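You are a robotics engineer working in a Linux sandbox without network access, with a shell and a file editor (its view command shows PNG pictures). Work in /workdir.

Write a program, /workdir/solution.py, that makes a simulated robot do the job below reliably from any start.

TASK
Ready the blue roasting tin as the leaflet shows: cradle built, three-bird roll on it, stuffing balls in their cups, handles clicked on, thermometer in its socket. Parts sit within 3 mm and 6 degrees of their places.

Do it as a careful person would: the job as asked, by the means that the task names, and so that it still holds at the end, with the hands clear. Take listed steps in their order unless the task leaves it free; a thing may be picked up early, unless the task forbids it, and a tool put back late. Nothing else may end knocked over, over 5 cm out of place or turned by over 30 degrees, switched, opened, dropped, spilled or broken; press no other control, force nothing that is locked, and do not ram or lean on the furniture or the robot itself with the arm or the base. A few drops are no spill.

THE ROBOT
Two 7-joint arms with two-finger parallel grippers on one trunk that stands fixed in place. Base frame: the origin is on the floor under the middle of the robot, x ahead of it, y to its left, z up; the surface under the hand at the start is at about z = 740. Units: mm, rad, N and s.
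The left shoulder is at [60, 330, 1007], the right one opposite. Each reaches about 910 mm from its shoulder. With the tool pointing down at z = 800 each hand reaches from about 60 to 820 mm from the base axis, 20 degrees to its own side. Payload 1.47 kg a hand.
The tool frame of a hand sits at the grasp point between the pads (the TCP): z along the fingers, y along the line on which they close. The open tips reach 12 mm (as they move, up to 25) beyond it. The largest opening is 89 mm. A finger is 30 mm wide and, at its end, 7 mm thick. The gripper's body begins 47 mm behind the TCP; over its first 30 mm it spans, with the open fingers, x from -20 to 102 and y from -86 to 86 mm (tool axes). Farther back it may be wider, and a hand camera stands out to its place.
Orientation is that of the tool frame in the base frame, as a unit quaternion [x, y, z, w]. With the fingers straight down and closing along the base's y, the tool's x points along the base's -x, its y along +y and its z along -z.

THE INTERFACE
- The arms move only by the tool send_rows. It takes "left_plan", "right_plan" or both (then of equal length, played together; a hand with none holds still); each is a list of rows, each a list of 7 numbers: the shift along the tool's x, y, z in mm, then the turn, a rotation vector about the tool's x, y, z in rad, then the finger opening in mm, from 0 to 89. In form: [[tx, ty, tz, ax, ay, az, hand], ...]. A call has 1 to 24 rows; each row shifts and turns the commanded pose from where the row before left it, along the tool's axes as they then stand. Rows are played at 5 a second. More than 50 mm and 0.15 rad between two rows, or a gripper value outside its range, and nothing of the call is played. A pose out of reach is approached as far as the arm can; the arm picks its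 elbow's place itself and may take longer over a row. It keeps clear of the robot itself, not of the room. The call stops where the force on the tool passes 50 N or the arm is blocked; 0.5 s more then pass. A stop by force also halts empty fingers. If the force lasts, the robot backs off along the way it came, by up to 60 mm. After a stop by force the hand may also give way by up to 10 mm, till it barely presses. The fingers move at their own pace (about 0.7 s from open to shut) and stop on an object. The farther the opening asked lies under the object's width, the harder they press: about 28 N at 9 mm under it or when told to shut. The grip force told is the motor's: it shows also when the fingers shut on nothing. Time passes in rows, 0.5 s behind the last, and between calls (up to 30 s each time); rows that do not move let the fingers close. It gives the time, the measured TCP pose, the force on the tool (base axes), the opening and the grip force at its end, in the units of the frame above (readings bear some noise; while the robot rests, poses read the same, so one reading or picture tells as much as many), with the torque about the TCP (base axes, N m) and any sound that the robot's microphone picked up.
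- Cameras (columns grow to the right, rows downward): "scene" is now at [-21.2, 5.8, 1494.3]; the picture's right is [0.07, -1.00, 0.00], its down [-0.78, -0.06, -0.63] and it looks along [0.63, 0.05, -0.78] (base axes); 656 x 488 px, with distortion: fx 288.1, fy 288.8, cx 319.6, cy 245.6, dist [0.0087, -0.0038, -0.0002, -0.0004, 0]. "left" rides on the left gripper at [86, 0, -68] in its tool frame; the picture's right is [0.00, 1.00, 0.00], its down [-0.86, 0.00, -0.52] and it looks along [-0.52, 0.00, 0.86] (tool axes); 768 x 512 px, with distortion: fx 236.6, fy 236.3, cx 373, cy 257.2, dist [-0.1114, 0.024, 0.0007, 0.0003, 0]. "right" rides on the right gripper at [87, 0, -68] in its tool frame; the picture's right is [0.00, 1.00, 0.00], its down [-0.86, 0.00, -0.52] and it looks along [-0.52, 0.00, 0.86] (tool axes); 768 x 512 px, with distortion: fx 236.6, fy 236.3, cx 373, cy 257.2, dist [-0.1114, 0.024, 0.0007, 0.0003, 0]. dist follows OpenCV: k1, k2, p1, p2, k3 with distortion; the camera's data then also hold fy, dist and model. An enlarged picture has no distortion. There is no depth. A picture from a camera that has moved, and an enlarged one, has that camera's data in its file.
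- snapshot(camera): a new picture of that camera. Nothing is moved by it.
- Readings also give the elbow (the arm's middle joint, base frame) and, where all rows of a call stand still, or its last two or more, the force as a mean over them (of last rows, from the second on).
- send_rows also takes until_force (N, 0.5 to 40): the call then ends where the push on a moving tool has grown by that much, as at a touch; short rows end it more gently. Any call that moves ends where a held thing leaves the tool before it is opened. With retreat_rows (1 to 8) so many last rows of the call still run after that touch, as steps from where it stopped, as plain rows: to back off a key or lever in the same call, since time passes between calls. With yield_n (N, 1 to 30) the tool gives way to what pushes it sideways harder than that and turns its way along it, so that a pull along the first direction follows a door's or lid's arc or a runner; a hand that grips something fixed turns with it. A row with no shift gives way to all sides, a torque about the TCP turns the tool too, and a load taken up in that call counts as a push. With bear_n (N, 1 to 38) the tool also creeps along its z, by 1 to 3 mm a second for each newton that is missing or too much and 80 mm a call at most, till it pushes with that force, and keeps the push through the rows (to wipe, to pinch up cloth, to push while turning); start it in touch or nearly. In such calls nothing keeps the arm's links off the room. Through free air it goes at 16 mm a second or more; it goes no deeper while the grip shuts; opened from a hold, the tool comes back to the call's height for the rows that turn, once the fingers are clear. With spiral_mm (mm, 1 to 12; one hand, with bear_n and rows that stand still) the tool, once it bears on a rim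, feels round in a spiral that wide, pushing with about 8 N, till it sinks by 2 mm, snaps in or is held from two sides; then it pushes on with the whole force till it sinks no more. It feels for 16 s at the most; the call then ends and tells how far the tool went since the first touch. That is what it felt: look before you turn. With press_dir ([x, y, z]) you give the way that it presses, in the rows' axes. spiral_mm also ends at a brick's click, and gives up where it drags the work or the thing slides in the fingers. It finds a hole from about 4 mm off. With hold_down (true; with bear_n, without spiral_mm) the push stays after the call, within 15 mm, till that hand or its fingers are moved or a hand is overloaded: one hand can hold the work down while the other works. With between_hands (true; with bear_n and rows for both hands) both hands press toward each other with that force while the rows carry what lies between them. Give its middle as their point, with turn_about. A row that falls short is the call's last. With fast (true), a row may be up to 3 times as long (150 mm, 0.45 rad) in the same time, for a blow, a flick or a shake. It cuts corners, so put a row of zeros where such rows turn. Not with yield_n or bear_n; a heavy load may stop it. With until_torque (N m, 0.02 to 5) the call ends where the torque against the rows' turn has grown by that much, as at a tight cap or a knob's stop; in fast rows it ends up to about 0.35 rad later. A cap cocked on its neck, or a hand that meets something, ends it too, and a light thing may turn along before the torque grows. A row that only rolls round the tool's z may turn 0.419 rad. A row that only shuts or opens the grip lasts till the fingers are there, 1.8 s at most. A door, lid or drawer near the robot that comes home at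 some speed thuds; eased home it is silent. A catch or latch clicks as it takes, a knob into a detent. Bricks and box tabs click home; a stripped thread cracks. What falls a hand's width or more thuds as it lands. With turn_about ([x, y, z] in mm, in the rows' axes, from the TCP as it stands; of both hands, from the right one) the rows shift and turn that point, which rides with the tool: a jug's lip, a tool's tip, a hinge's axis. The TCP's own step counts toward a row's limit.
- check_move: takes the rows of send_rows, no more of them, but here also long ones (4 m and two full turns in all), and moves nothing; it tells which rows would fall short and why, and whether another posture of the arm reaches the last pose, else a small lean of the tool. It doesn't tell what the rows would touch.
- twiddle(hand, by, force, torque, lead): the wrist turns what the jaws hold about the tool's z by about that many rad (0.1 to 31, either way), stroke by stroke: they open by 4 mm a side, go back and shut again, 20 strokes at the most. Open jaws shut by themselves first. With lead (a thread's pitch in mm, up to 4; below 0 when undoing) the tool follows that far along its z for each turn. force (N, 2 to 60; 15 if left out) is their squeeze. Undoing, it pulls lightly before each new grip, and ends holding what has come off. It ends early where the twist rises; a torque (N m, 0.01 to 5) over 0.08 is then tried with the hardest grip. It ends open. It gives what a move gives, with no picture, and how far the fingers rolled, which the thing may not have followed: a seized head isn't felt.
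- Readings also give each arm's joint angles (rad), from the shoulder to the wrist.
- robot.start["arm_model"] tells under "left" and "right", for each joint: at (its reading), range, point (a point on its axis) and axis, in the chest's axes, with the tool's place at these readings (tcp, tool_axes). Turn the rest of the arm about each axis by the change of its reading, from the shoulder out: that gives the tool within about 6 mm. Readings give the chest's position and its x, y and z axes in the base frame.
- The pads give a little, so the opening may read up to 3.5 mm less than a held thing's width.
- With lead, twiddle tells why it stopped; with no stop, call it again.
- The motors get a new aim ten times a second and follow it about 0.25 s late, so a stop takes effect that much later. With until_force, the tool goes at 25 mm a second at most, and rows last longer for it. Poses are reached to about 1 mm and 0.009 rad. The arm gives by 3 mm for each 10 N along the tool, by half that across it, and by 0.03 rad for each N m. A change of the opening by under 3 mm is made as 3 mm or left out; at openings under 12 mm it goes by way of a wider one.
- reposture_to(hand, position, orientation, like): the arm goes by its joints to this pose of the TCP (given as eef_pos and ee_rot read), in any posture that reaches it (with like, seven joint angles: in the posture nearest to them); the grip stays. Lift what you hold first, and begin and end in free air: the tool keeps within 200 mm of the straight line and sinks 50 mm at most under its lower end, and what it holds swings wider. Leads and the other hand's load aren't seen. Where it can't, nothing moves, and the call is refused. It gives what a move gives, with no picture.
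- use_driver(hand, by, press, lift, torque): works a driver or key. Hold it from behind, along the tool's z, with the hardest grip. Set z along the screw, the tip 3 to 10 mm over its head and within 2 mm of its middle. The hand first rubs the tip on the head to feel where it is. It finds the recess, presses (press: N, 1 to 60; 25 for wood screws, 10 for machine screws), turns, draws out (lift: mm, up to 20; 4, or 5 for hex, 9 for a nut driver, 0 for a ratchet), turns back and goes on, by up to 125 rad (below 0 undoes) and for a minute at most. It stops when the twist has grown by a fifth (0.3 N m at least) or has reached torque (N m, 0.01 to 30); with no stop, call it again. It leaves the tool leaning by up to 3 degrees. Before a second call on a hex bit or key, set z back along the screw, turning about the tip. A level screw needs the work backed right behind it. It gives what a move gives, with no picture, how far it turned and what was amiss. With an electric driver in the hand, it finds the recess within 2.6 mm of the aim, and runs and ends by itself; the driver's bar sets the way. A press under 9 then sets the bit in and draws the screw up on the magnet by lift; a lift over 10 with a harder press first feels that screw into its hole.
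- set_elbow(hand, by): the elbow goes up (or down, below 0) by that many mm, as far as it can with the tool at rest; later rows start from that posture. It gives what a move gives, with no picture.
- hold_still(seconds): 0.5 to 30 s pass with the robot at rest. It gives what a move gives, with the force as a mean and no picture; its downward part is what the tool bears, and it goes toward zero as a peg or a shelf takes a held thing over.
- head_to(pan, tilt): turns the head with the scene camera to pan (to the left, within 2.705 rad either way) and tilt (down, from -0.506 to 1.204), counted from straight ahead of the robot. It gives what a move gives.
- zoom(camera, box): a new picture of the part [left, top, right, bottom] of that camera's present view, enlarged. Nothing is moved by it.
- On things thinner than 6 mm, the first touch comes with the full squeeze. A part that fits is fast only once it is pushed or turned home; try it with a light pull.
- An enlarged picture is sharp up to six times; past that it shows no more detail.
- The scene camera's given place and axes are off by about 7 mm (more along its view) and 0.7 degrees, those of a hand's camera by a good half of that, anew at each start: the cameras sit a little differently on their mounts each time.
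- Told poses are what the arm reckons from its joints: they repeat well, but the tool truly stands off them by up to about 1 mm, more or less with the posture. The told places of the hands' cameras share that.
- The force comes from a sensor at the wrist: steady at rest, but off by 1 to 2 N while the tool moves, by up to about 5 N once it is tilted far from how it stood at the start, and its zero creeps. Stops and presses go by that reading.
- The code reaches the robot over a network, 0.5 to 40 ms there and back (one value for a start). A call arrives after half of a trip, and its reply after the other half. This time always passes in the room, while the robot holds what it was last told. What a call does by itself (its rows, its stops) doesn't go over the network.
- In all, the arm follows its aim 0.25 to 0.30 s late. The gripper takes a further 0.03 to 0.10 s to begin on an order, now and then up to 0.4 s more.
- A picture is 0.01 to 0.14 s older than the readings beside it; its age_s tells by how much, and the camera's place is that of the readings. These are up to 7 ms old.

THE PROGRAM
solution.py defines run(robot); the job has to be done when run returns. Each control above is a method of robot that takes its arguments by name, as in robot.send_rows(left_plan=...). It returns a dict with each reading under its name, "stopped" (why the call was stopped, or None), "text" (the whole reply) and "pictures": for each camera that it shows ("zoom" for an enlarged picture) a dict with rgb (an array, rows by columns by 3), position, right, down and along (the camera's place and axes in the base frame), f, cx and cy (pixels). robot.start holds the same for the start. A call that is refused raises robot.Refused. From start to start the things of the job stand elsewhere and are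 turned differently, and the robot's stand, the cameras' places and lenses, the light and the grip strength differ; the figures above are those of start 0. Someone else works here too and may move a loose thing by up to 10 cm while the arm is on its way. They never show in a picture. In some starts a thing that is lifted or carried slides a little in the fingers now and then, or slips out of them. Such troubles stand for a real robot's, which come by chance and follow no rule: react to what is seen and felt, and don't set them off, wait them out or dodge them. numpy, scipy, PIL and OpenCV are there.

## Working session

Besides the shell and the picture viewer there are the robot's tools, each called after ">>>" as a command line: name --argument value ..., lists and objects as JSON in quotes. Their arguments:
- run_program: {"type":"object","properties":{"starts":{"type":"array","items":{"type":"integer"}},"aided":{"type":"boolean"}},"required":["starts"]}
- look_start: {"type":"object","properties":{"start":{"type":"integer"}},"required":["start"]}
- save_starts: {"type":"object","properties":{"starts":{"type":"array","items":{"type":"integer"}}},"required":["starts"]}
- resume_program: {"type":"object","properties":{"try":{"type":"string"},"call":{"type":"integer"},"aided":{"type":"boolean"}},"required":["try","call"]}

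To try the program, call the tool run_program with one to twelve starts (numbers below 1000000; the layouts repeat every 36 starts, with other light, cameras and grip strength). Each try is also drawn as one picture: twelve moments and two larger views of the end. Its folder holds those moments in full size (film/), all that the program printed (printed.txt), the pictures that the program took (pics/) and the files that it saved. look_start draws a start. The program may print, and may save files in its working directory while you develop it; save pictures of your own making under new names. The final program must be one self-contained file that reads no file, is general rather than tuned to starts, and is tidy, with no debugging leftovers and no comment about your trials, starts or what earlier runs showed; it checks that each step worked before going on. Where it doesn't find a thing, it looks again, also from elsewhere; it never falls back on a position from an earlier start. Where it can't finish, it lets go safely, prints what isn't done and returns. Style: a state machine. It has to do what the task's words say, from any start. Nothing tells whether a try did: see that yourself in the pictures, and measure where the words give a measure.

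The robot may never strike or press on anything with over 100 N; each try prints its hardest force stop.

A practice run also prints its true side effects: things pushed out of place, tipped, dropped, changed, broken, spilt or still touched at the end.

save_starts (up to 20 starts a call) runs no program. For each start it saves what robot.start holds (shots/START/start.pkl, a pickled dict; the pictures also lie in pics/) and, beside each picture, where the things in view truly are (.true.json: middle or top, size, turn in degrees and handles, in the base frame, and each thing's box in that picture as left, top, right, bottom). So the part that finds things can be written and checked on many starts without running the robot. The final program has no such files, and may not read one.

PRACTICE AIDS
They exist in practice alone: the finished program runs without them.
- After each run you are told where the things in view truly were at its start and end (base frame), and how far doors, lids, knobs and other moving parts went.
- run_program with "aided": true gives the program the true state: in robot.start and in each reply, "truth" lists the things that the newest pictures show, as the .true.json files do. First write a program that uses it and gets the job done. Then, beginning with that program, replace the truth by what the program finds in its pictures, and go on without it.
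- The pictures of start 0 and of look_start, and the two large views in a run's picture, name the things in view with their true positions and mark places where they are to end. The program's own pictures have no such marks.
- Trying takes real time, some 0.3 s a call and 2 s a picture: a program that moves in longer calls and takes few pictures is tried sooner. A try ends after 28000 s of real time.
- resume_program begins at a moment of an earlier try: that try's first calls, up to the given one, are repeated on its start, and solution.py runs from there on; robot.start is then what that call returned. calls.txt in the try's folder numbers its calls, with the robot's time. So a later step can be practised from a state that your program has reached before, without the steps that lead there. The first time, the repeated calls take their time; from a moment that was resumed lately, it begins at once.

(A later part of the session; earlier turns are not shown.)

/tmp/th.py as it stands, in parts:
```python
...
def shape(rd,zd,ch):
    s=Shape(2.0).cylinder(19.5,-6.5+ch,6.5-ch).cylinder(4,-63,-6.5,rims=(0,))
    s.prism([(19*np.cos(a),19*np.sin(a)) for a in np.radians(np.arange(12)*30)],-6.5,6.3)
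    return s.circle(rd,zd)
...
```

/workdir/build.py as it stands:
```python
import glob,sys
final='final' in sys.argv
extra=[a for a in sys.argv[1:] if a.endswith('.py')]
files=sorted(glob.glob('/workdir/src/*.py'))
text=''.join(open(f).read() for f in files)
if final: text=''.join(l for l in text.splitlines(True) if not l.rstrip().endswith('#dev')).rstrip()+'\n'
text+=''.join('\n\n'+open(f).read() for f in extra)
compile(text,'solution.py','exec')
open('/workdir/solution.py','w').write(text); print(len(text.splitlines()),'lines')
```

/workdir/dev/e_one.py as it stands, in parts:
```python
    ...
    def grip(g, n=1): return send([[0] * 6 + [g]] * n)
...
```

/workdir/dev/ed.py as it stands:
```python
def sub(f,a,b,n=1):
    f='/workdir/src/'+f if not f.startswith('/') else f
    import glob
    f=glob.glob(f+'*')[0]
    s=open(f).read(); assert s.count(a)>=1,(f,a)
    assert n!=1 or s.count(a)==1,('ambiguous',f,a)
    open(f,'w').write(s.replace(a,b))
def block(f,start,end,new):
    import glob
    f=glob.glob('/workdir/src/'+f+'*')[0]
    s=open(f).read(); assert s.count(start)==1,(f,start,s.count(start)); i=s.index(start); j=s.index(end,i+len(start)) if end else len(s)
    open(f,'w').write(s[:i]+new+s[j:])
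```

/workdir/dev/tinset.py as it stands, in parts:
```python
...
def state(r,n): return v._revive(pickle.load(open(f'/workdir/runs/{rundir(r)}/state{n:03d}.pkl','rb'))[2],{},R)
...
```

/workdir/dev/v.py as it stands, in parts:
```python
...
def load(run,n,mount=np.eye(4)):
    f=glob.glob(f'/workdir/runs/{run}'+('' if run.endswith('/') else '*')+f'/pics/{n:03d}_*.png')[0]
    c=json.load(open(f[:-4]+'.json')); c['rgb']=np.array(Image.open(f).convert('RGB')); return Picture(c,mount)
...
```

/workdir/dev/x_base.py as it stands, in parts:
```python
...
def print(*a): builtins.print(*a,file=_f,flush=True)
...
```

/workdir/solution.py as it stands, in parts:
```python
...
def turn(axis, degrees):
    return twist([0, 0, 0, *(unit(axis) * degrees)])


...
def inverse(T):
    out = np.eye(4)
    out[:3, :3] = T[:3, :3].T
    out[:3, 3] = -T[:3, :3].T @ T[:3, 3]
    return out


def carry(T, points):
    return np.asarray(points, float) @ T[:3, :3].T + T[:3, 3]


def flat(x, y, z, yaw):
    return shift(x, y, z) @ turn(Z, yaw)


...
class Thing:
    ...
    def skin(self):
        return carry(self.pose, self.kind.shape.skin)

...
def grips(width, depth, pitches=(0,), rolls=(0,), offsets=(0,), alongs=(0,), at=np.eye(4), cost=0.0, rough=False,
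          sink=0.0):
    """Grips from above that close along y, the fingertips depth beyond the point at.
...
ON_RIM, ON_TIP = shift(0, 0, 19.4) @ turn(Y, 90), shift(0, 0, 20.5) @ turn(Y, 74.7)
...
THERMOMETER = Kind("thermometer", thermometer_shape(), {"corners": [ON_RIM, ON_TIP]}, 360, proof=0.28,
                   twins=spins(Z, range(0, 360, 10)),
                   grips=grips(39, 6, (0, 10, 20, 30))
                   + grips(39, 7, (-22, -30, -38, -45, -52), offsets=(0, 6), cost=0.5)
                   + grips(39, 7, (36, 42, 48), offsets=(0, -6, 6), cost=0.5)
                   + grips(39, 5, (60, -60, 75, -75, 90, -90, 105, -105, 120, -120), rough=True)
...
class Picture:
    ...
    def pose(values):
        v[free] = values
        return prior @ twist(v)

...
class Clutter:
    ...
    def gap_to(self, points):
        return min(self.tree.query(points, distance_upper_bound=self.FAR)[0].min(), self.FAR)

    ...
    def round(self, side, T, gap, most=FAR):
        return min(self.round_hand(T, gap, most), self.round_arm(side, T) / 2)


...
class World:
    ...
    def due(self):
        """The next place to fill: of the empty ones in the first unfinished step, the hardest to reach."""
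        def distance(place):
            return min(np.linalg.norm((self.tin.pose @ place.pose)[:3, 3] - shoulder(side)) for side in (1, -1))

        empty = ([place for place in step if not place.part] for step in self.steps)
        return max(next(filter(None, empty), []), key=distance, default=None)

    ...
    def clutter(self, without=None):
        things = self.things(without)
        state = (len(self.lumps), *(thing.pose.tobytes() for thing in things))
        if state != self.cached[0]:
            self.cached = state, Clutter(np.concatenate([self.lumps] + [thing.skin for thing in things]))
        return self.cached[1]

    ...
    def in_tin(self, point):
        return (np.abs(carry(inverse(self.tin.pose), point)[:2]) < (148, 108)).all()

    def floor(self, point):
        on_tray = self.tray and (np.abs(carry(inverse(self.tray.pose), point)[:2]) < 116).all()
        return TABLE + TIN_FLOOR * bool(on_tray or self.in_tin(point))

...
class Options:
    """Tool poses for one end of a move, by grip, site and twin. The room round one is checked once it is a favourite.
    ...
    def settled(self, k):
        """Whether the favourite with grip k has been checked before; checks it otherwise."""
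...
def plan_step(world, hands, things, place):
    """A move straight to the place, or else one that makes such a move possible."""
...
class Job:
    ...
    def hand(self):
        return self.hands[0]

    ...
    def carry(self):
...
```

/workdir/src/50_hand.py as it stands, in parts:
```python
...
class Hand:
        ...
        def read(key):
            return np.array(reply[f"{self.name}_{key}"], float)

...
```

```bash
cd /workdir && python3 build.py >/dev/null; cat > dev/drops.py <<'EOF'
import sys; sys.path.insert(0,'/workdir/dev')
from plantest2 import *
def last_state(r,kind):
    fs=sorted(glob.glob(f'/workdir/runs/{r}/state*.pkl'))
    for f in fs[::-1]:
        j=state(r,int(f[-7:-4])); w=j.world
        if w.due() and w.due().kind is kind and not w.held:
            for h in j.hands: h.failures=[]
            return j
def samples(w,kind,lays,n,rng):
    w.loose=[t for t in w.loose if t.kind is not kind]; cl=w.clutter(); out=[]; skin=kind.shape.skin[::2]
    while len(out)<n:
        p=w.tin.pose[:2,3]+rng.uniform(-1,1,2)*[230,260]
        if w.in_tin((*p,740)) or p[0]>w.leaflets[0].pose[0,3]-15: continue
        T=flat(*p,w.floor((*p,740)),rng.uniform(0,360))@lays[rng.integers(len(lays))]
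        pts=carry(T,skin)
        if any(w.in_tin(q) for q in pts[::9]) or pts[:,0].max()>w.leaflets[0].pose[0,3]+3: continue
        if 1.2<cl.gap_to(pts)<3.5: out.append(T)
    return out
def pickable(w,hands,t,holds):
    cl=w.clutter(t); ok=np.zeros(len(holds),bool); starts=(t.pose@np.array(t.kind.twins))[None]
    for h in hands:
        o=Options(h,holds,starts,lambda _:cl,t.kind.margin)
        for k in range(len(holds)):
            while not ok[k] and np.isfinite(o.costs[k].min()):
                if o.settled(k): ok[k]=True
    return ok
if __name__=='__main__':
    rng=np.random.default_rng(0); S=[]
    base=list(THERMOMETER.grips)
    extra={f'face d{d} o{o}':grips(13,d,offsets=(o,-o) if o else (0,),at=turn(X,90),rough=True) for d,o in ((-7,0),(-7,5),(-7,9),(-10,0),(-10,5),(-10,9),(-12,0),(-12,6))}
    for r in ('100_start217','100_start219','100_start222','100_start227','100_start231','100_start233'):
        j=last_state(r,THERMOMETER); w=j.world
        for T in samples(w,THERMOMETER,[ON_TIP,ON_TIP,ON_RIM],12,rng):
            t=Thing(THERMOMETER,T); w.loose.append(t)
            if not pickable(w,j.hands,t,base).any():
                print(r[4:],pv(T)[:24],'tin',carry(inverse(w.tin.pose),T[:3,3])[:2].round(),[k for k,g in extra.items() if pickable(w,j.hands,t,g).any()],flush=True); S.append((r,T))
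            w.loose.remove(t)
    pickle.dump(S,open('/tmp/hard.pkl','wb')); print(len(S),'of 72')
EOF
time timeout 560 python3 dev/drops.py 2>&1 | tail -40; cp /tmp/final_102.py solution.py
```

```text
start222 (746.1 99.8 759.4 yaw 70 tin [ 10. 130.] ['face d-7 o5', 'face d-7 o9', 'face d-10 o5', 'face d-10 o9', 'face d-12 o6']
start227 (808.7 24.7 760.5 yaw -1 tin [ 85. 144.] []
2 of 72
real	1m7.938s
user	1m7.396s
sys	0m0.640s
```

```bash
cd /workdir && python3 - <<'EOF'
import sys; sys.path.insert(0,'/workdir/dev')
from ed import sub
sub('27','''                   + grips(13, -7, (0, 20, -20), at=turn(X, 90), rough=True)
''','''                   + grips(13, -7, offsets=(0, 5, -5, 9, -9), at=turn(X, 90), rough=True)
''')
EOF
python3 build.py >/dev/null; cp solution.py /tmp/dev_103.py
cat > dev/drops2.py <<'EOF'
import sys; sys.path.insert(0,'/workdir/dev')
from drops import *
which=sys.argv[1]
rng=np.random.default_rng(int(sys.argv[2]))
if which=='249':
    j=last_state('073_start141',THERMOMETER); w=j.world; w.loose=[Thing(THERMOMETER,pickle.load(open('/tmp/t249.pkl','rb')))]
    t0=time.time(); m=plan_step(w,j.hands,w.loose,w.due()); print('249',m and (m.hand.name,ang(m.pick),ang(m.put)),round(time.time()-t0),flush=True)
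for r in sys.argv[3:]:
    j=last_state(r,THERMOMETER); w=j.world; res=[]
    for T in samples(w,THERMOMETER,[ON_TIP,ON_TIP,ON_RIM],7,rng):
        t=Thing(THERMOMETER,T); w.loose.append(t); t0=time.time()
        m=plan_step(w,j.hands,[t],w.due())
        res.append('%s%d'%('NONE'+pv(T)[:22]+str(pickable(w,j.hands,t,THERMOMETER.grips).sum())+' ' if not m else 'direct' if m.place else 'w%d_'%m.grip.width,time.time()-t0))
        w.loose.remove(t)
    print(r,*res,flush=True)
EOF
(timeout 500 python3 dev/drops2.py 249 1 100_start217 100_start219 100_start222 > /tmp/a.txt 2>&1 &  timeout 500 python3 dev/drops2.py x 2 100_start227 100_start231 100_start233 > /tmp/b.txt 2>&1; wait); cat /tmp/a.txt /tmp/b.txt; cp /tmp/final_102.py solution.py
```

```text
249 ('left', '( 701  108 791 y -18 l15)', '( 297 -192 791 y -60 l15)') 4
100_start217 w13_1 w8_3 w13_2 w39_1 w13_2 w13_1 w8_2
100_start219 w39_4 w39_4 w39_4 direct0 w13_5 w13_4 w13_4
100_start222 w13_2 w13_5 w8_3 direct0 direct1 direct1 w13_3
100_start227 w8_3 direct0 w13_3 w13_2 direct1 direct0 direct0
100_start231 direct1 direct1 direct0 w39_5 direct0 w39_3 w8_5
100_start233 direct0 direct0 w8_5 direct0 direct0 direct0 direct1
```

```bash
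cd /workdir && grep -h -m1 "^move .* thermometer" runs/100_start217/log.txt | cut -c1-250; cat > dev/slipstats.py <<'EOF'
import glob,re,collections
N=collections.Counter(); S=collections.defaultdict(list)
for d in sorted(glob.glob('/workdir/runs/*_start*')):
    run=int(d.split('/')[-1][:3])
    if run not in (53,60,64,73,75,98,100): continue
    try: L=open(d+'/log.txt').read().split('\n')
    except: continue
    kind=None; st=''; key=None; gap=0
    for l in L:
        m=re.match(r'move (\w+) (\w+) ',l)
        if m: kind=m.group(2)
        if l.startswith('== '):
            st=l[3:].strip()
            if st=='LIFT': key=(kind,int(round(gap/4)*4) if kind in('thermometer','frame','handle') else 0); N[key]+=1; done=False
        m=re.match(r' +([lr]) t (\S+) .*gap (\S+) (\S+) q \[.*?\](.*)',l)
        if m:
            if st=='GRASP': gap=float(m.group(3))
            if st in('LIFT','CARRY','SEAT') and 'left the' in m.group(5) and not done: S[key].append(d.split('/')[-1].replace('_start',':')+st[0]); done=True
for k in sorted(N): print(k,N[k],len(S[k]),S[k][:12] if k[0] in('thermometer','frame','roll') else '')
EOF
python3 dev/slipstats.py
```

```text
move left thermometer (740.4 19.6 789.5 yaw -32.4 z 0.283 -0.230 -0.931) -> (575.8 -7.3 791.3 yaw -30.0 z 0.132 0.229 -0.965) False
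('ball', 0) 548 0 
('frame', 4) 50 2 ['053:21C', '053:24C']
('frame', 8) 107 2 ['073:127C', '075:145L']
('frame', 12) 1 0 []
('handle', 16) 127 8 
('handle', 20) 70 3 
('rod', 0) 403 9 
('roll', 0) 100 15 ['053:24L', '060:32C', '060:35S', '064:71L', '064:71L', '064:71S', '064:71C', '064:71L', '075:178L', '098:182C', '100:236L', '100:236C']
('thermometer', 8) 6 0 []
('thermometer', 12) 8 0 []
('thermometer', 16) 17 0 []
('thermometer', 40) 78 0 []
```

```bash
cd /workdir && python3 build.py final && diff /tmp/final_102.py solution.py; cp solution.py /tmp/final_103.py; rm -rf /tmp/src_103; cp -r src /tmp/src_103
```

```text
2507 lines
503c503
<                    + grips(13, -7, (0, 20, -20), at=turn(X, 90), rough=True)
---
>                    + grips(13, -7, offsets=(0, 5, -5, 9, -9), at=turn(X, 90), rough=True)
```

```bash
cd /workdir && grep -n "def recover" -A8 src/80_job.py; grep -n "def run" -A14 src/80_job.py | head -20; python3 - <<'EOF'
import sys; sys.path.insert(0,'/workdir/dev')
from ed import sub
sub('80','''        self.setbacks += 1
        if self.move:
''','''        self.setbacks += 1
        print(f"Setback: {self.trouble}.")
        if self.move:
''')
EOF
python3 build.py final && diff /tmp/final_102.py solution.py; cp solution.py /tmp/final_103.py; rm -rf /tmp/src_103; cp -r src /tmp/src_103; for s in 237 250; do grep -n "zoom" runs/102_start$s/calls.txt | awk '{t=$2; if (t-p<0.3) c++; else {if(c>=4) printf "%s ", p; c=0}; p=t} END{print ""}'; done
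```

```text
577:    def recover(self):
578-        world, hand, slipping = self.world, self.hand, self.hand.slipped
579-        self.setbacks += 1
580-        if self.move:
581-            self.move.hand.failures += [self.move.put] if world.held else [self.move.pick]
582-        if not hand.parked and hand.aim[2, 3] < TABLE + 150:
583-            hand.feel(within_reach(hand.side, raised(hand.aim, 40)), 25, 15)
584-        dropped = world.held and not self.gripping()
585-        if dropped:
61:    def run(self, state=State.START):
62-        while state is not State.DONE:
63-            log("==", state.name); checkpoint(self, state)  #dev
64-            try:
65-                state = getattr(self, state.name.lower())()
66-            except Exception as setback:
67-                if not isinstance(setback, Setback): import traceback; traceback.print_exc()  #dev
68-                log("SETBACK", setback); print("setback in", state.name, setback)  #dev
69-                self.trouble, state = setback, State.FINISH if state is State.RECOVER else State.RECOVER
70-
71-    # ------------------------------------------------------------ moving and looking
72-
73-    @property
74-    def hand(self):
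75-        return self.hands[0]
--
620:def run(robot):
621-    Job(robot).run()
2508 lines
503c503
<                    + grips(13, -7, (0, 20, -20), at=turn(X, 90), rough=True)
---
>                    + grips(13, -7, offsets=(0, 5, -5, 9, -9), at=turn(X, 90), rough=True)
2466a2467
>         print(f"Setback: {self.trouble}.")
11.4 69.1 1343.3 1401.8 1427.3 1452.4 
11.5 70.5 344.9 384.3 
```

>>> run_program --starts '[252,253,254,255,256,257,258,259,260,261,262,263]'

```text
start 252: the program ran to its end; ended at 1287 s after 774 calls; force stops 0; side effects: none; picture: runs/103_start252/film.png
truly, at the start (base frame, mm): blue roasting tin middle [665.0, 60.0, 758.0], turned -90.0 degrees; cradle frame middle [574.0, 318.0, 791.0], turned -95.0 degrees; cradle frame middle [570.0, 270.0, 791.0], turned -95.0 degrees; cradle rod middle [710.0, 375.0, 759.0], turned -95.0 degrees; cradle rod middle [742.0, 372.0, 759.0], turned -95.0 degrees; cradle rod middle [774.0, 370.0, 759.0], turned -95.0 degrees; cradle rod middle [805.0, 367.0, 759.0], turned -95.0 degrees; cradle rod middle [837.0, 365.0, 759.0], turned -95.0 degrees; three-bird roll middle [734.0, -254.0, 772.0], turned -90.0 degrees; stuffing ball middle [621.0, -170.0, 759.0], turned 67.0 degrees; stuffing ball middle [471.0, -71.0, 755.0], turned -67.0 degrees; stuffing ball middle [434.0, -275.0, 755.0], turned 153.0 degrees; stuffing ball middle [603.0, -287.0, 759.0], turned -13.0 degrees; stuffing ball middle [508.0, -317.0, 755.0], turned 102.0 degrees; stuffing ball middle [846.0, -225.0, 755.0], turned -126.0 degrees; stuffing ball middle [453.0, -191.0, 755.0], turned -87.0 degrees
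truly, at the end (base frame, mm): blue roasting tin middle [665.0, 60.0, 758.0], turned -90.0 degrees; cradle frame middle [665.0, 156.0, 787.0], turned -90.0 degrees; cradle frame middle [665.0, -35.0, 787.0], turned -90.0 degrees; cradle rod middle [707.0, 61.0, 786.0], turned 90.0 degrees; cradle rod middle [687.0, 60.0, 780.0], turned 90.0 degrees; cradle rod middle [665.0, 60.0, 770.0], turned 90.0 degrees; cradle rod middle [643.0, 60.0, 780.0], turned 90.0 degrees; cradle rod middle [623.0, 60.0, 786.0], turned 90.0 degrees; three-bird roll middle [665.0, 59.0, 803.0], turned -90.0 degrees; stuffing ball middle [750.0, -37.0, 759.0], turned 68.0 degrees; stuffing ball middle [753.0, 28.0, 759.0], turned 38.0 degrees; stuffing ball middle [750.0, 160.0, 759.0], turned -171.0 degrees; stuffing ball middle [580.0, 27.0, 759.0], turned -28.0 degrees; stuffing ball middle [580.0, -39.0, 759.0], turned 102.0 degrees; stuffing ball middle [578.0, 160.0, 759.0], turned -141.0 degrees; stuffing ball middle [750.0, 94.0, 759.0], turned -33.0 degrees
Setback: the rod doesn't sit right.
Setback: the handle isn't where it was.

start 253: the program ran to its end; ended at 1137 s after 697 calls; force stops 0; side effects: none; picture: runs/103_start253/film.png
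truly, at the start (base frame, mm): blue roasting tin middle [434.0, 189.0, 758.0], turned -11.0 degrees; cradle frame middle [498.0, 417.0, 791.0], turned -82.0 degrees; cradle frame middle [504.0, 370.0, 791.0], turned -82.0 degrees; cradle rod middle [610.0, 471.0, 759.0], turned -96.0 degrees; cradle rod middle [642.0, 468.0, 759.0], turned -96.0 degrees; cradle rod middle [674.0, 465.0, 759.0], turned -96.0 degrees; cradle rod middle [706.0, 462.0, 759.0], turned -96.0 degrees; cradle rod middle [737.0, 459.0, 759.0], turned -96.0 degrees; three-bird roll middle [629.0, -140.0, 772.0], turned -90.0 degrees; stuffing ball middle [786.0, -182.0, 755.0], turned -148.0 degrees; stuffing ball middle [544.0, -127.0, 759.0], turned 73.0 degrees; stuffing ball middle [373.0, -216.0, 755.0], turned -140.0 degrees; stuffing ball middle [489.0, -175.0, 759.0], turned -142.0 degrees; stuffing ball middle [376.0, -47.0, 755.0], turned 86.0 degrees; stuffing ball middle [658.0, 39.0, 755.0], turned 42.0 degrees; stuffing ball middle [347.0, -138.0, 755.0], turned 57.0 degrees
truly, at the end (base frame, mm): blue roasting tin middle [434.0, 189.0, 758.0], turned -11.0 degrees; cradle frame middle [341.0, 208.0, 787.0], turned 169.0 degrees; cradle frame middle [527.0, 170.0, 787.0], turned 169.0 degrees; cradle rod middle [434.0, 189.0, 770.0], turned 168.0 degrees; cradle rod middle [430.0, 168.0, 780.0], turned 168.0 degrees; cradle rod middle [439.0, 211.0, 780.0], turned 168.0 degrees; cradle rod middle [425.0, 148.0, 786.0], turned 168.0 degrees; cradle rod middle [442.0, 230.0, 786.0], turned 169.0 degrees; three-bird roll middle [433.0, 189.0, 803.0], turned -12.0 degrees; stuffing ball middle [355.0, 292.0, 759.0], turned -2.0 degrees; stuffing ball middle [548.0, 255.0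, 759.0], turned 17.0 degrees; stuffing ball middle [418.0, 280.0, 759.0], turned 0.0 degrees; stuffing ball middle [483.0, 266.0, 759.0], turned -78.0 degrees; stuffing ball middle [449.0, 98.0, 759.0], turned 30.0 degrees; stuffing ball middle [514.0, 85.0, 759.0], turned -30.0 degrees; stuffing ball middle [385.0, 112.0, 759.0], turned 14.0 degrees

start 254: the program ran to its end; ended at 1099 s after 653 calls; force stops 0; side effects: none; picture: runs/103_start254/film.png
truly, at the start (base frame, mm): blue roasting tin middle [565.0, 60.0, 758.0], turned -90.0 degrees; cradle frame middle [505.0, 301.0, 791.0], turned -86.0 degrees; cradle frame middle [509.0, 253.0, 791.0], turned -86.0 degrees; cradle rod middle [611.0, 355.0, 759.0], turned -85.0 degrees; cradle rod middle [643.0, 358.0, 759.0], turned -85.0 degrees; cradle rod middle [675.0, 361.0, 759.0], turned -85.0 degrees; cradle rod middle [707.0, 363.0, 759.0], turned -85.0 degrees; cradle rod middle [739.0, 366.0, 759.0], turned -85.0 degrees; three-bird roll middle [629.0, -240.0, 772.0], turned -90.0 degrees; stuffing ball middle [370.0, 68.0, 755.0], turned -7.0 degrees; stuffing ball middle [732.0, -185.0, 755.0], turned 10.0 degrees; stuffing ball middle [539.0, -215.0, 759.0], turned 94.0 degrees; stuffing ball middle [397.0, -317.0, 755.0], turned 36.0 degrees; stuffing ball middle [496.0, -306.0, 759.0], turned 38.0 degrees; stuffing ball middle [313.0, -100.0, 755.0], turned 112.0 degrees; stuffing ball middle [750.0, -302.0, 755.0], turned 52.0 degrees
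truly, at the end (base frame, mm): blue roasting tin middle [565.0, 60.0, 758.0], turned -90.0 degrees; cradle frame middle [566.0, 156.0, 787.0], turned -90.0 degrees; cradle frame middle [566.0, -35.0, 787.0], turned -90.0 degrees; cradle rod middle [566.0, 59.0, 770.0], turned -90.0 degrees; cradle rod middle [588.0, 60.0, 780.0], turned -90.0 degrees; cradle rod middle [544.0, 61.0, 780.0], turned -90.0 degrees; cradle rod middle [608.0, 60.0, 786.0], turned -90.0 degrees; cradle rod middle [523.0, 61.0, 786.0], turned -90.0 degrees; three-bird roll middle [566.0, 60.0, 803.0], turned -90.0 degrees; stuffing ball middle [652.0, 160.0, 759.0], turned 38.0 degrees; stuffing ball middle [651.0, 95.0, 759.0], turned -5.0 degrees; stuffing ball middle [651.0, 28.0, 759.0], turned 78.0 degrees; stuffing ball middle [479.0, 94.0, 759.0], turned 37.0 degrees; stuffing ball middle [480.0, -37.0, 759.0], turned 46.0 degrees; stuffing ball middle [479.0, 161.0, 759.0], turned 60.0 degrees; stuffing ball middle [651.0, -38.0, 759.0], turned 52.0 degrees

start 255: the program ran to its end; ended at 920 s after 533 calls; force stops 0; side effects: none; picture: runs/103_start255/film.png
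truly, at the start (base frame, mm): blue roasting tin middle [519.0, 159.0, 758.0], turned 1.0 degrees; cradle frame middle [422.0, 404.0, 791.0], turned -70.0 degrees; cradle frame middle [438.0, 359.0, 791.0], turned -70.0 degrees; cradle rod middle [595.0, 500.0, 759.0], turned -95.0 degrees; cradle rod middle [627.0, 498.0, 759.0], turned -95.0 degrees; cradle rod middle [659.0, 495.0, 759.0], turned -95.0 degrees; cradle rod middle [691.0, 492.0, 759.0], turned -95.0 degrees; cradle rod middle [723.0, 490.0, 759.0], turned -95.0 degrees; three-bird roll middle [629.0, -140.0, 772.0], turned -90.0 degrees; stuffing ball middle [715.0, -37.0, 755.0], turned 151.0 degrees; stuffing ball middle [504.0, -198.0, 759.0], turned -146.0 degrees; stuffing ball middle [366.0, -83.0, 755.0], turned 26.0 degrees; stuffing ball middle [429.0, -112.0, 755.0], turned -11.0 degrees; stuffing ball middle [618.0, 12.0, 755.0], turned 107.0 degrees; stuffing ball middle [373.0, -9.0, 755.0], turned -86.0 degrees; stuffing ball middle [792.0, -113.0, 755.0], turned -23.0 degrees
truly, at the end (base frame, mm): blue roasting tin middle [519.0, 159.0, 758.0], turned 1.0 degrees; cradle frame middle [614.0, 161.0, 787.0], turned -179.0 degrees; cradle frame middle [424.0, 158.0, 787.0], turned -179.0 degrees; cradle rod middle [518.0, 202.0, 786.0], turned 1.0 degrees; cradle rod middle [519.0, 117.0, 786.0], turned -179.0 degrees; cradle rod middle [518.0, 181.0, 780.0], turned -179.0 degrees; cradle rod middle [519.0, 159.0, 770.0], turned -180.0 degrees; cradle rod middle [519.0, 138.0, 780.0], turned -179.0 degrees; three-bird roll middle [521.0, 159.0, 803.0], turned 1.0 degrees; stuffing ball middle [485.0, 245.0, 759.0], turned -132.0 degrees; stuffing ball middle [553.0, 74.0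, 759.0], turned 169.0 degrees; stuffing ball middle [488.0, 73.0, 759.0], turned -3.0 degrees; stuffing ball middle [549.0, 246.0, 759.0], turned 81.0 degrees; stuffing ball middle [620.0, 76.0, 759.0], turned 108.0 degrees; stuffing ball middle [616.0, 247.0, 759.0], turned 52.0 degrees; stuffing ball middle [419.0, 242.0, 759.0], turned -19.0 degrees
Setback: the handle isn't where it was.
Setback: there is no clear way for the arm.
Setback: there is no clear way for the arm.
Setback: there is no clear way for the arm.
Setback: there is no clear way for the arm.
Setback: there is no clear way for the arm.
Setback: there is no clear way for the arm.
Setback: there is no clear way for the arm.
Setback: there is no clear way for the arm.
Stopped because there is no clear way for the arm. Not in place: 2 x handle, 1 x thermometer.

start 256: the program ran to its end; ended at 1134 s after 670 calls; force stops 0; side effects: none; picture: runs/103_start256/film.png
truly, at the start (base frame, mm): blue roasting tin middle [565.0, 60.0, 758.0], turned -90.0 degrees; cradle frame middle [457.0, 315.0, 791.0], turned -81.0 degrees; cradle frame middle [465.0, 268.0, 791.0], turned -81.0 degrees; cradle rod middle [614.0, 342.0, 759.0], turned -91.0 degrees; cradle rod middle [646.0, 341.0, 759.0], turned -91.0 degrees; cradle rod middle [678.0, 340.0, 759.0], turned -91.0 degrees; cradle rod middle [710.0, 339.0, 759.0], turned -91.0 degrees; cradle rod middle [742.0, 339.0, 759.0], turned -91.0 degrees; three-bird roll middle [629.0, -240.0, 772.0], turned -90.0 degrees; stuffing ball middle [810.0, -200.0, 755.0], turned -102.0 degrees; stuffing ball middle [557.0, -267.0, 759.0], turned 166.0 degrees; stuffing ball middle [755.0, -225.0, 755.0], turned 174.0 degrees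; stuffing ball middle [304.0, -179.0, 755.0], turned -61.0 degrees; stuffing ball middle [364.0, -35.0, 755.0], turned -128.0 degrees; stuffing ball middle [332.0, -279.0, 755.0], turned 176.0 degrees; stuffing ball middle [470.0, -338.0, 760.0], turned -66.0 degrees
truly, at the end (base frame, mm): blue roasting tin middle [565.0, 60.0, 758.0], turned -90.0 degrees; cradle frame middle [566.0, 155.0, 787.0], turned -90.0 degrees; cradle frame middle [564.0, -35.0, 787.0], turned -90.0 degrees; cradle rod middle [565.0, 60.0, 770.0], turned 90.0 degrees; cradle rod middle [587.0, 61.0, 780.0], turned 90.0 degrees; cradle rod middle [543.0, 59.0, 780.0], turned 90.0 degrees; cradle rod middle [607.0, 60.0, 786.0], turned 90.0 degrees; cradle rod middle [523.0, 60.0, 786.0], turned 90.0 degrees; three-bird roll middle [565.0, 60.0, 803.0], turned -90.0 degrees; stuffing ball middle [479.0, 159.0, 759.0], turned -116.0 degrees; stuffing ball middle [650.0, 27.0, 759.0], turned 167.0 degrees; stuffing ball middle [649.0, 94.0, 759.0], turned 159.0 degrees; stuffing ball middle [651.0, -39.0, 759.0], turned -91.0 degrees; stuffing ball middle [651.0, 159.0, 759.0], turned -84.0 degrees; stuffing ball middle [479.0, -39.0, 759.0], turned 40.0 degrees; stuffing ball middle [478.0, 93.0, 759.0], turned -20.0 degrees

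start 257: the program ran to its end; ended at 1258 s after 695 calls; force stops 0; side effects: none; picture: runs/103_start257/film.png
truly, at the start (base frame, mm): blue roasting tin middle [543.0, 64.0, 758.0], turned 90.0 degrees; cradle frame middle [503.0, 317.0, 791.0], turned -102.0 degrees; cradle frame middle [493.0, 270.0, 791.0], turned -102.0 degrees; cradle rod middle [607.0, 359.0, 759.0], turned -92.0 degrees; cradle rod middle [639.0, 358.0, 759.0], turned -92.0 degrees; cradle rod middle [671.0, 357.0, 759.0], turned -92.0 degrees; cradle rod middle [703.0, 356.0, 759.0], turned -92.0 degrees; cradle rod middle [735.0, 354.0, 759.0], turned -92.0 degrees; three-bird roll middle [633.0, -245.0, 772.0], turned -90.0 degrees; stuffing ball middle [336.0, -99.0, 755.0], turned -93.0 degrees; stuffing ball middle [342.0, -353.0, 755.0], turned -7.0 degrees; stuffing ball middle [516.0, -218.0, 759.0], turned -60.0 degrees; stuffing ball middle [474.0, -337.0, 759.0], turned 148.0 degrees; stuffing ball middle [383.0, -157.0, 755.0], turned 25.0 degrees; stuffing ball middle [310.0, -196.0, 755.0], turned 88.0 degrees; stuffing ball middle [773.0, -190.0, 755.0], turned 161.0 degrees
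truly, at the end (base frame, mm): blue roasting tin middle [543.0, 64.0, 758.0], turned 90.0 degrees; cradle frame middle [544.0, 159.0, 787.0], turned -90.0 degrees; cradle frame middle [543.0, -31.0, 787.0], turned -91.0 degrees; cradle rod middle [521.0, 65.0, 780.0], turned 90.0 degrees; cradle rod middle [502.0, 64.0, 786.0], turned 89.0 degrees; cradle rod middle [585.0, 64.0, 786.0], turned 89.0 degrees; cradle rod middle [543.0, 65.0, 770.0], turned 90.0 degrees; cradle rod middle [565.0, 63.0, 780.0], turned 90.0 degrees; three-bird roll middle [543.0, 65.0, 803.0], turned -90.0 degrees; stuffing ball middle [457.0, 32.0, 759.0], turned -35.0 degrees; stuffing ball middle [455.0, -34.0, 759.0], turned 98.0 degrees; stuffing ball middle [628.0, -35.0, 759.0], turned -74.0 degrees; stuffing ball middle [627.0, 95.0, 759.0], turned 145.0 degrees; stuffing ball middle [630.0, 162.0, 759.0], turned 85.0 degrees; stuffing ball middle [457.0, 98.0, 759.0], turned 66.0 degrees; stuffing ball middle [459.0, 163.0, 759.0], turned 145.0 degrees
Setback: the frame didn't come up.
Setback: the rod doesn't sit right.
Setback: the handle isn't where it was.
Setback: there is no clear way for the arm.
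Setback: there is no clear way for the arm.
Setback: there is no clear way for the arm.
Setback: there is no clear way for the arm.
Setback: there is no clear way for the arm.
Setback: there is no clear way for the arm.
Setback: there is no clear way for the arm.
Setback: there is no clear way for the arm.
Stopped because there is no clear way for the arm. Not in place: 1 x handle, 1 x thermometer.

start 258: the program ran to its end; ended at 1239 s after 724 calls; force stops 0; side effects: none; picture: runs/103_start258/film.png
truly, at the start (base frame, mm): blue roasting tin middle [615.0, 110.0, 758.0], turned -90.0 degrees; cradle frame middle [497.0, 357.0, 791.0], turned -82.0 degrees; cradle frame middle [503.0, 310.0, 791.0], turned -82.0 degrees; cradle rod middle [663.0, 384.0, 759.0], turned -88.0 degrees; cradle rod middle [695.0, 386.0, 759.0], turned -88.0 degrees; cradle rod middle [727.0, 387.0, 759.0], turned -88.0 degrees; cradle rod middle [759.0, 388.0, 759.0], turned -88.0 degrees; cradle rod middle [791.0, 390.0, 759.0], turned -88.0 degrees; three-bird roll middle [701.0, -186.0, 772.0], turned -91.0 degrees; stuffing ball middle [459.0, -102.0, 755.0], turned 10.0 degrees; stuffing ball middle [772.0, -243.0, 756.0], turned 75.0 degrees; stuffing ball middle [544.0, -91.0, 759.0], turned 67.0 degrees; stuffing ball middle [800.0, -157.0, 755.0], turned -90.0 degrees; stuffing ball middle [793.0, -78.0, 755.0], turned 178.0 degrees; stuffing ball middle [372.0, -107.0, 755.0], turned -138.0 degrees; stuffing ball middle [585.0, -175.0, 759.0], turned 28.0 degrees
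truly, at the end (base frame, mm): blue roasting tin middle [615.0, 110.0, 758.0], turned -90.0 degrees; cradle frame middle [615.0, 15.0, 787.0], turned -90.0 degrees; cradle frame middle [615.0, 205.0, 787.0], turned -90.0 degrees; cradle rod middle [616.0, 111.0, 770.0], turned 90.0 degrees; cradle rod middle [637.0, 111.0, 780.0], turned 90.0 degrees; cradle rod middle [593.0, 111.0, 780.0], turned 90.0 degrees; cradle rod middle [657.0, 111.0, 786.0], turned 90.0 degrees; cradle rod middle [573.0, 110.0, 786.0], turned 91.0 degrees; three-bird roll middle [615.0, 111.0, 803.0], turned -90.0 degrees; stuffing ball middle [701.0, 77.0, 759.0], turned 55.0 degrees; stuffing ball middle [528.0, 144.0, 759.0], turned 0.0 degrees; stuffing ball middle [528.0, 11.0, 759.0], turned 157.0 degrees; stuffing ball middle [530.0, 77.0, 759.0], turned -107.0 degrees; stuffing ball middle [529.0, 209.0, 759.0], turned 133.0 degrees; stuffing ball middle [700.0, 144.0, 759.0], turned -75.0 degrees; stuffing ball middle [703.0, 12.0, 759.0], turned 21.0 degrees

start 259: the program ran to its end; ended at 1095 s after 665 calls; force stops 0; side effects: none; picture: runs/103_start259/film.png
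truly, at the start (base frame, mm): blue roasting tin middle [546.0, 175.0, 758.0], turned -2.0 degrees; cradle frame middle [548.0, 472.0, 791.0], turned -91.0 degrees; cradle frame middle [546.0, 424.0, 791.0], turned -91.0 degrees; cradle rod middle [655.0, 513.0, 759.0], turned -90.0 degrees; cradle rod middle [687.0, 513.0, 759.0], turned -90.0 degrees; cradle rod middle [719.0, 512.0, 759.0], turned -90.0 degrees; cradle rod middle [751.0, 512.0, 759.0], turned -90.0 degrees; cradle rod middle [783.0, 512.0, 759.0], turned -90.0 degrees; three-bird roll middle [679.0, -90.0, 772.0], turned -90.0 degrees; stuffing ball middle [776.0, 34.0, 755.0], turned -5.0 degrees; stuffing ball middle [594.0, -65.0, 759.0], turned 101.0 degrees; stuffing ball middle [384.0, -97.0, 755.0], turned -47.0 degrees; stuffing ball middle [345.0, -158.0, 755.0], turned -84.0 degrees; stuffing ball middle [787.0, -64.0, 755.0], turned -175.0 degrees; stuffing ball middle [825.0, -149.0, 755.0], turned -67.0 degrees; stuffing ball middle [437.0, -35.0, 755.0], turned -128.0 degrees
truly, at the end (base frame, mm): blue roasting tin middle [546.0, 175.0, 758.0], turned -2.0 degrees; cradle frame middle [451.0, 178.0, 787.0], turned 178.0 degrees; cradle frame middle [641.0, 173.0, 787.0], turned 178.0 degrees; cradle rod middle [547.0, 175.0, 770.0], turned 179.0 degrees; cradle rod middle [546.0, 154.0, 780.0], turned 178.0 degrees; cradle rod middle [546.0, 197.0, 780.0], turned 178.0 degrees; cradle rod middle [544.0, 133.0, 786.0], turned 178.0 degrees; cradle rod middle [547.0, 217.0, 786.0], turned 178.0 degrees; three-bird roll middle [548.0, 175.0, 803.0], turned -2.0 degrees; stuffing ball middle [514.0, 261.0, 759.0], turned -82.0 degrees; stuffing ball middle [642.0, 86.0,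 759.0], turned 40.0 degrees; stuffing ball middle [581.0, 259.0, 759.0], turned -78.0 degrees; stuffing ball middle [511.0, 90.0, 759.0], turned -116.0 degrees; stuffing ball middle [445.0, 92.0, 759.0], turned -101.0 degrees; stuffing ball middle [448.0, 263.0, 759.0], turned -68.0 degrees; stuffing ball middle [576.0, 90.0, 759.0], turned -174.0 degrees

start 260: the program ran to its end; ended at 1288 s after 729 calls; force stops 0; side effects: none; picture: runs/103_start260/film.png
truly, at the start (base frame, mm): blue roasting tin middle [615.0, 60.0, 758.0], turned -90.0 degrees; cradle frame middle [530.0, 301.0, 791.0], turned -86.0 degrees; cradle frame middle [534.0, 253.0, 791.0], turned -86.0 degrees; cradle rod middle [646.0, 387.0, 759.0], turned -79.0 degrees; cradle rod middle [678.0, 393.0, 759.0], turned -79.0 degrees; cradle rod middle [709.0, 399.0, 759.0], turned -79.0 degrees; cradle rod middle [741.0, 405.0, 759.0], turned -79.0 degrees; cradle rod middle [772.0, 411.0, 759.0], turned -79.0 degrees; three-bird roll middle [679.0, -240.0, 772.0], turned -90.0 degrees; stuffing ball middle [472.0, -202.0, 755.0], turned 134.0 degrees; stuffing ball middle [819.0, -177.0, 755.0], turned -91.0 degrees; stuffing ball middle [605.0, -318.0, 759.0], turned -26.0 degrees; stuffing ball middle [785.0, -127.0, 755.0], turned -171.0 degrees; stuffing ball middle [472.0, -142.0, 755.0], turned 50.0 degrees; stuffing ball middle [610.0, -184.0, 759.0], turned 138.0 degrees; stuffing ball middle [359.0, -144.0, 755.0], turned 31.0 degrees
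truly, at the end (base frame, mm): blue roasting tin middle [615.0, 60.0, 758.0], turned -90.0 degrees; cradle frame middle [614.0, -35.0, 787.0], turned -90.0 degrees; cradle frame middle [615.0, 155.0, 787.0], turned -90.0 degrees; cradle rod middle [657.0, 60.0, 786.0], turned 90.0 degrees; cradle rod middle [593.0, 60.0, 780.0], turned -90.0 degrees; cradle rod middle [637.0, 60.0, 780.0], turned -90.0 degrees; cradle rod middle [615.0, 61.0, 770.0], turned -90.0 degrees; cradle rod middle [573.0, 61.0, 786.0], turned -90.0 degrees; three-bird roll middle [615.0, 60.0, 803.0], turned -90.0 degrees; stuffing ball middle [700.0, 159.0, 759.0], turned -179.0 degrees; stuffing ball middle [528.0, 159.0, 759.0], turned -106.0 degrees; stuffing ball middle [700.0, -38.0, 759.0], turned -35.0 degrees; stuffing ball middle [529.0, 94.0, 759.0], turned 136.0 degrees; stuffing ball middle [701.0, 93.0, 759.0], turned 95.0 degrees; stuffing ball middle [700.0, 27.0, 759.0], turned 122.0 degrees; stuffing ball middle [528.0, 27.0, 759.0], turned 1.0 degrees
Setback: the frame didn't come up.
Setback: the roll doesn't go down into its place.

start 261: the program ran to its end; ended at 1196 s after 706 calls; force stops 0; side effects: none; picture: runs/103_start261/film.png
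truly, at the start (base frame, mm): blue roasting tin middle [488.0, 60.0, 758.0], turned 99.0 degrees; cradle frame middle [545.0, 309.0, 791.0], turned -90.0 degrees; cradle frame middle [545.0, 261.0, 791.0], turned -90.0 degrees; cradle rod middle [659.0, 340.0, 759.0], turned -94.0 degrees; cradle rod middle [691.0, 338.0, 759.0], turned -94.0 degrees; cradle rod middle [723.0, 335.0, 759.0], turned -94.0 degrees; cradle rod middle [755.0, 333.0, 759.0], turned -94.0 degrees; cradle rod middle [787.0, 331.0, 759.0], turned -94.0 degrees; three-bird roll middle [679.0, -240.0, 772.0], turned -90.0 degrees; stuffing ball middle [723.0, 30.0, 755.0], turned -119.0 degrees; stuffing ball middle [661.0, 34.0, 755.0], turned 154.0 degrees; stuffing ball middle [379.0, -206.0, 755.0], turned 24.0 degrees; stuffing ball middle [774.0, -290.0, 755.0], turned 18.0 degrees; stuffing ball middle [559.0, -275.0, 759.0], turned 9.0 degrees; stuffing ball middle [720.0, -86.0, 755.0], turned 5.0 degrees; stuffing ball middle [666.0, 110.0, 755.0], turned -24.0 degrees
truly, at the end (base frame, mm): blue roasting tin middle [488.0, 60.0, 758.0], turned 99.0 degrees; cradle frame middle [503.0, -34.0, 787.0], turned -81.0 degrees; cradle frame middle [473.0, 154.0, 787.0], turned -81.0 degrees; cradle rod middle [487.0, 60.0, 770.0], turned 99.0 degrees; cradle rod middle [509.0, 64.0, 780.0], turned 99.0 degrees; cradle rod middle [466.0, 57.0, 780.0], turned 99.0 degrees; cradle rod middle [530.0, 67.0, 786.0], turned 99.0 degrees; cradle rod middle [447.0, 54.0, 786.0], turned 99.0 degrees; three-bird roll middle [488.0, 60.0, 803.0], turned -81.0 degrees; stuffing ball middle [407.0, 14.0, 759.0], turned -80.0 degrees; stuffing ball middle [567.0, 106.0, 759.0], turned 141.0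 degrees; stuffing ball middle [578.0, 42.0, 759.0], turned 19.0 degrees; stuffing ball middle [419.0, -51.0, 759.0], turned 27.0 degrees; stuffing ball middle [589.0, -24.0, 759.0], turned 18.0 degrees; stuffing ball middle [398.0, 79.0, 759.0], turned -45.0 degrees; stuffing ball middle [556.0, 171.0, 759.0], turned 0.0 degrees

start 262: the program ran to its end; ended at 1184 s after 715 calls; force stops 0; side effects: none; picture: runs/103_start262/film.png
truly, at the start (base frame, mm): blue roasting tin middle [522.0, 85.0, 758.0], turned -169.0 degrees; cradle frame middle [432.0, 334.0, 791.0], turned -74.0 degrees; cradle frame middle [445.0, 288.0, 791.0], turned -74.0 degrees; cradle rod middle [610.0, 412.0, 759.0], turned -96.0 degrees; cradle rod middle [642.0, 409.0, 759.0], turned -96.0 degrees; cradle rod middle [674.0, 406.0, 759.0], turned -96.0 degrees; cradle rod middle [705.0, 403.0, 759.0], turned -96.0 degrees; cradle rod middle [737.0, 399.0, 759.0], turned -96.0 degrees; three-bird roll middle [629.0, -190.0, 772.0], turned -90.0 degrees; stuffing ball middle [717.0, -99.0, 755.0], turned -134.0 degrees; stuffing ball middle [410.0, -96.0, 755.0], turned -72.0 degrees; stuffing ball middle [361.0, -186.0, 755.0], turned 60.0 degrees; stuffing ball middle [366.0, -275.0, 755.0], turned -18.0 degrees; stuffing ball middle [549.0, -142.0, 759.0], turned 121.0 degrees; stuffing ball middle [718.0, -187.0, 755.0], turned 77.0 degrees; stuffing ball middle [815.0, -113.0, 755.0], turned -34.0 degrees
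truly, at the end (base frame, mm): blue roasting tin middle [522.0, 85.0, 758.0], turned -169.0 degrees; cradle frame middle [429.0, 68.0, 787.0], turned -169.0 degrees; cradle frame middle [616.0, 103.0, 787.0], turned -169.0 degrees; cradle rod middle [523.0, 86.0, 770.0], turned -169.0 degrees; cradle rod middle [527.0, 64.0, 780.0], turned -169.0 degrees; cradle rod middle [518.0, 107.0, 780.0], turned -169.0 degrees; cradle rod middle [530.0, 44.0, 786.0], turned -169.0 degrees; cradle rod middle [515.0, 126.0, 786.0], turned -169.0 degrees; three-bird roll middle [522.0, 85.0, 803.0], turned -169.0 degrees; stuffing ball middle [441.0, -19.0, 759.0], turned -34.0 degrees; stuffing ball middle [506.0, -5.0, 759.0], turned -107.0 degrees; stuffing ball middle [539.0, 175.0, 759.0], turned 40.0 degrees; stuffing ball middle [473.0, 164.0, 759.0], turned 67.0 degrees; stuffing ball middle [603.0, 189.0, 759.0], turned 86.0 degrees; stuffing ball middle [635.0, 18.0, 759.0], turned 177.0 degrees; stuffing ball middle [410.0, 151.0, 759.0], turned 139.0 degrees
Setback: the roll doesn't sit right.

start 263: the program ran to its end; ended at 1242 s after 743 calls; force stops 0; side effects: none; picture: runs/103_start263/film.png
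truly, at the start (base frame, mm): blue roasting tin middle [665.0, 110.0, 758.0], turned -90.0 degrees; cradle frame middle [606.0, 398.0, 791.0], turned -87.0 degrees; cradle frame middle [608.0, 350.0, 791.0], turned -87.0 degrees; cradle rod middle [709.0, 444.0, 759.0], turned -92.0 degrees; cradle rod middle [741.0, 443.0, 759.0], turned -92.0 degrees; cradle rod middle [773.0, 442.0, 759.0], turned -92.0 degrees; cradle rod middle [805.0, 441.0, 759.0], turned -92.0 degrees; cradle rod middle [837.0, 440.0, 759.0], turned -92.0 degrees; three-bird roll middle [729.0, -190.0, 772.0], turned -90.0 degrees; stuffing ball middle [444.0, 15.0, 755.0], turned -133.0 degrees; stuffing ball middle [440.0, -148.0, 755.0], turned -20.0 degrees; stuffing ball middle [507.0, -55.0, 755.0], turned 67.0 degrees; stuffing ball middle [479.0, 144.0, 755.0], turned -175.0 degrees; stuffing ball middle [646.0, -176.0, 759.0], turned -104.0 degrees; stuffing ball middle [849.0, -122.0, 755.0], turned -17.0 degrees; stuffing ball middle [834.0, -224.0, 755.0], turned -166.0 degrees
truly, at the end (base frame, mm): blue roasting tin middle [665.0, 110.0, 758.0], turned -90.0 degrees; cradle frame middle [665.0, 205.0, 787.0], turned -90.0 degrees; cradle frame middle [664.0, 14.0, 787.0], turned -90.0 degrees; cradle rod middle [687.0, 110.0, 780.0], turned -90.0 degrees; cradle rod middle [665.0, 110.0, 770.0], turned -90.0 degrees; cradle rod middle [643.0, 109.0, 780.0], turned -90.0 degrees; cradle rod middle [707.0, 109.0, 786.0], turned 90.0 degrees; cradle rod middle [623.0, 109.0, 786.0], turned -90.0 degrees; three-bird roll middle [665.0, 108.0, 803.0], turned -90.0 degrees; stuffing ball middle [750.0, 208.0, 759.0], turned -88.0 degrees; stuffing ball middle [578.0,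 11.0, 759.0], turned 39.0 degrees; stuffing ball middle [750.0, 143.0, 759.0], turned 109.0 degrees; stuffing ball middle [750.0, 77.0, 759.0], turned -55.0 degrees; stuffing ball middle [749.0, 11.0, 759.0], turned -113.0 degrees; stuffing ball middle [580.0, 209.0, 759.0], turned -17.0 degrees; stuffing ball middle [580.0, 143.0, 759.0], turned -180.0 degrees
```

```bash
cd /workdir; for s in 255 257; do tail -22 runs/103_start$s/calls.txt | awk '{printf "%s:%s:%s ", $1,$2,substr($4,1,4)}'; echo; ls runs/103_start$s/pics/*.png | tail -12 | sed 's/.*\///' | tr '\n' ' '; echo; done; python3 - <<'EOF'
from PIL import Image
import glob
M=Image.new('RGB',(1600,1190))
for k,s in enumerate((255,257)):
    fs=sorted(glob.glob(f'/workdir/runs/103_start{s}/film/*.png'))
    for j,f in enumerate((fs[0],fs[-1])): M.paste(Image.open(f).convert('RGB').resize((800,595)),(800*j,595*k))
M.save('/workdir/m1.png')
EOF
```

```text
512:870.4:send 513:872.0:send 514:873.7:send 515:873.8:zoom 516:877.2:send 517:877.2:zoom 518:880.6:send 519:880.6:zoom 520:882.6:send 521:882.6:zoom 522:888.1:send 523:890.0:repo 524:892.5:repo 525:895.8:send 526:895.8:zoom 527:898.4:send 528:898.4:zoom 529:901.5:send 530:901.5:zoom 531:903.4:send 532:905.8:send 533:919.5:send 
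535_zoom.png 538_zoom.png 540_zoom.png 544_zoom.png 554_zoom.png 565_zoom.png 567_zoom.png 570_zoom.png 572_zoom.png 577_zoom.png 579_zoom.png 581_zoom.png 
674:1204.7:send 675:1206.4:send 676:1207.4:send 677:1209.4:send 678:1212.5:send 679:1213.3:send 680:1214.0:send 681:1214.8:send 682:1215.6:send 683:1216.4:send 684:1217.4:send 685:1218.6:send 686:1220.6:send 687:1220.6:zoom 688:1222.5:send 689:1222.5:zoom 690:1240.0:send 691:1240.0:zoom 692:1241.9:send 693:1241.9:zoom 694:1245.2:send 695:1258.0:send 
680_zoom.png 682_zoom.png 685_zoom.png 687_zoom.png 690_zoom.png 692_zoom.png 694_zoom.png 696_zoom.png 739_zoom.png 741_zoom.png 744_zoom.png 746_zoom.png 
```

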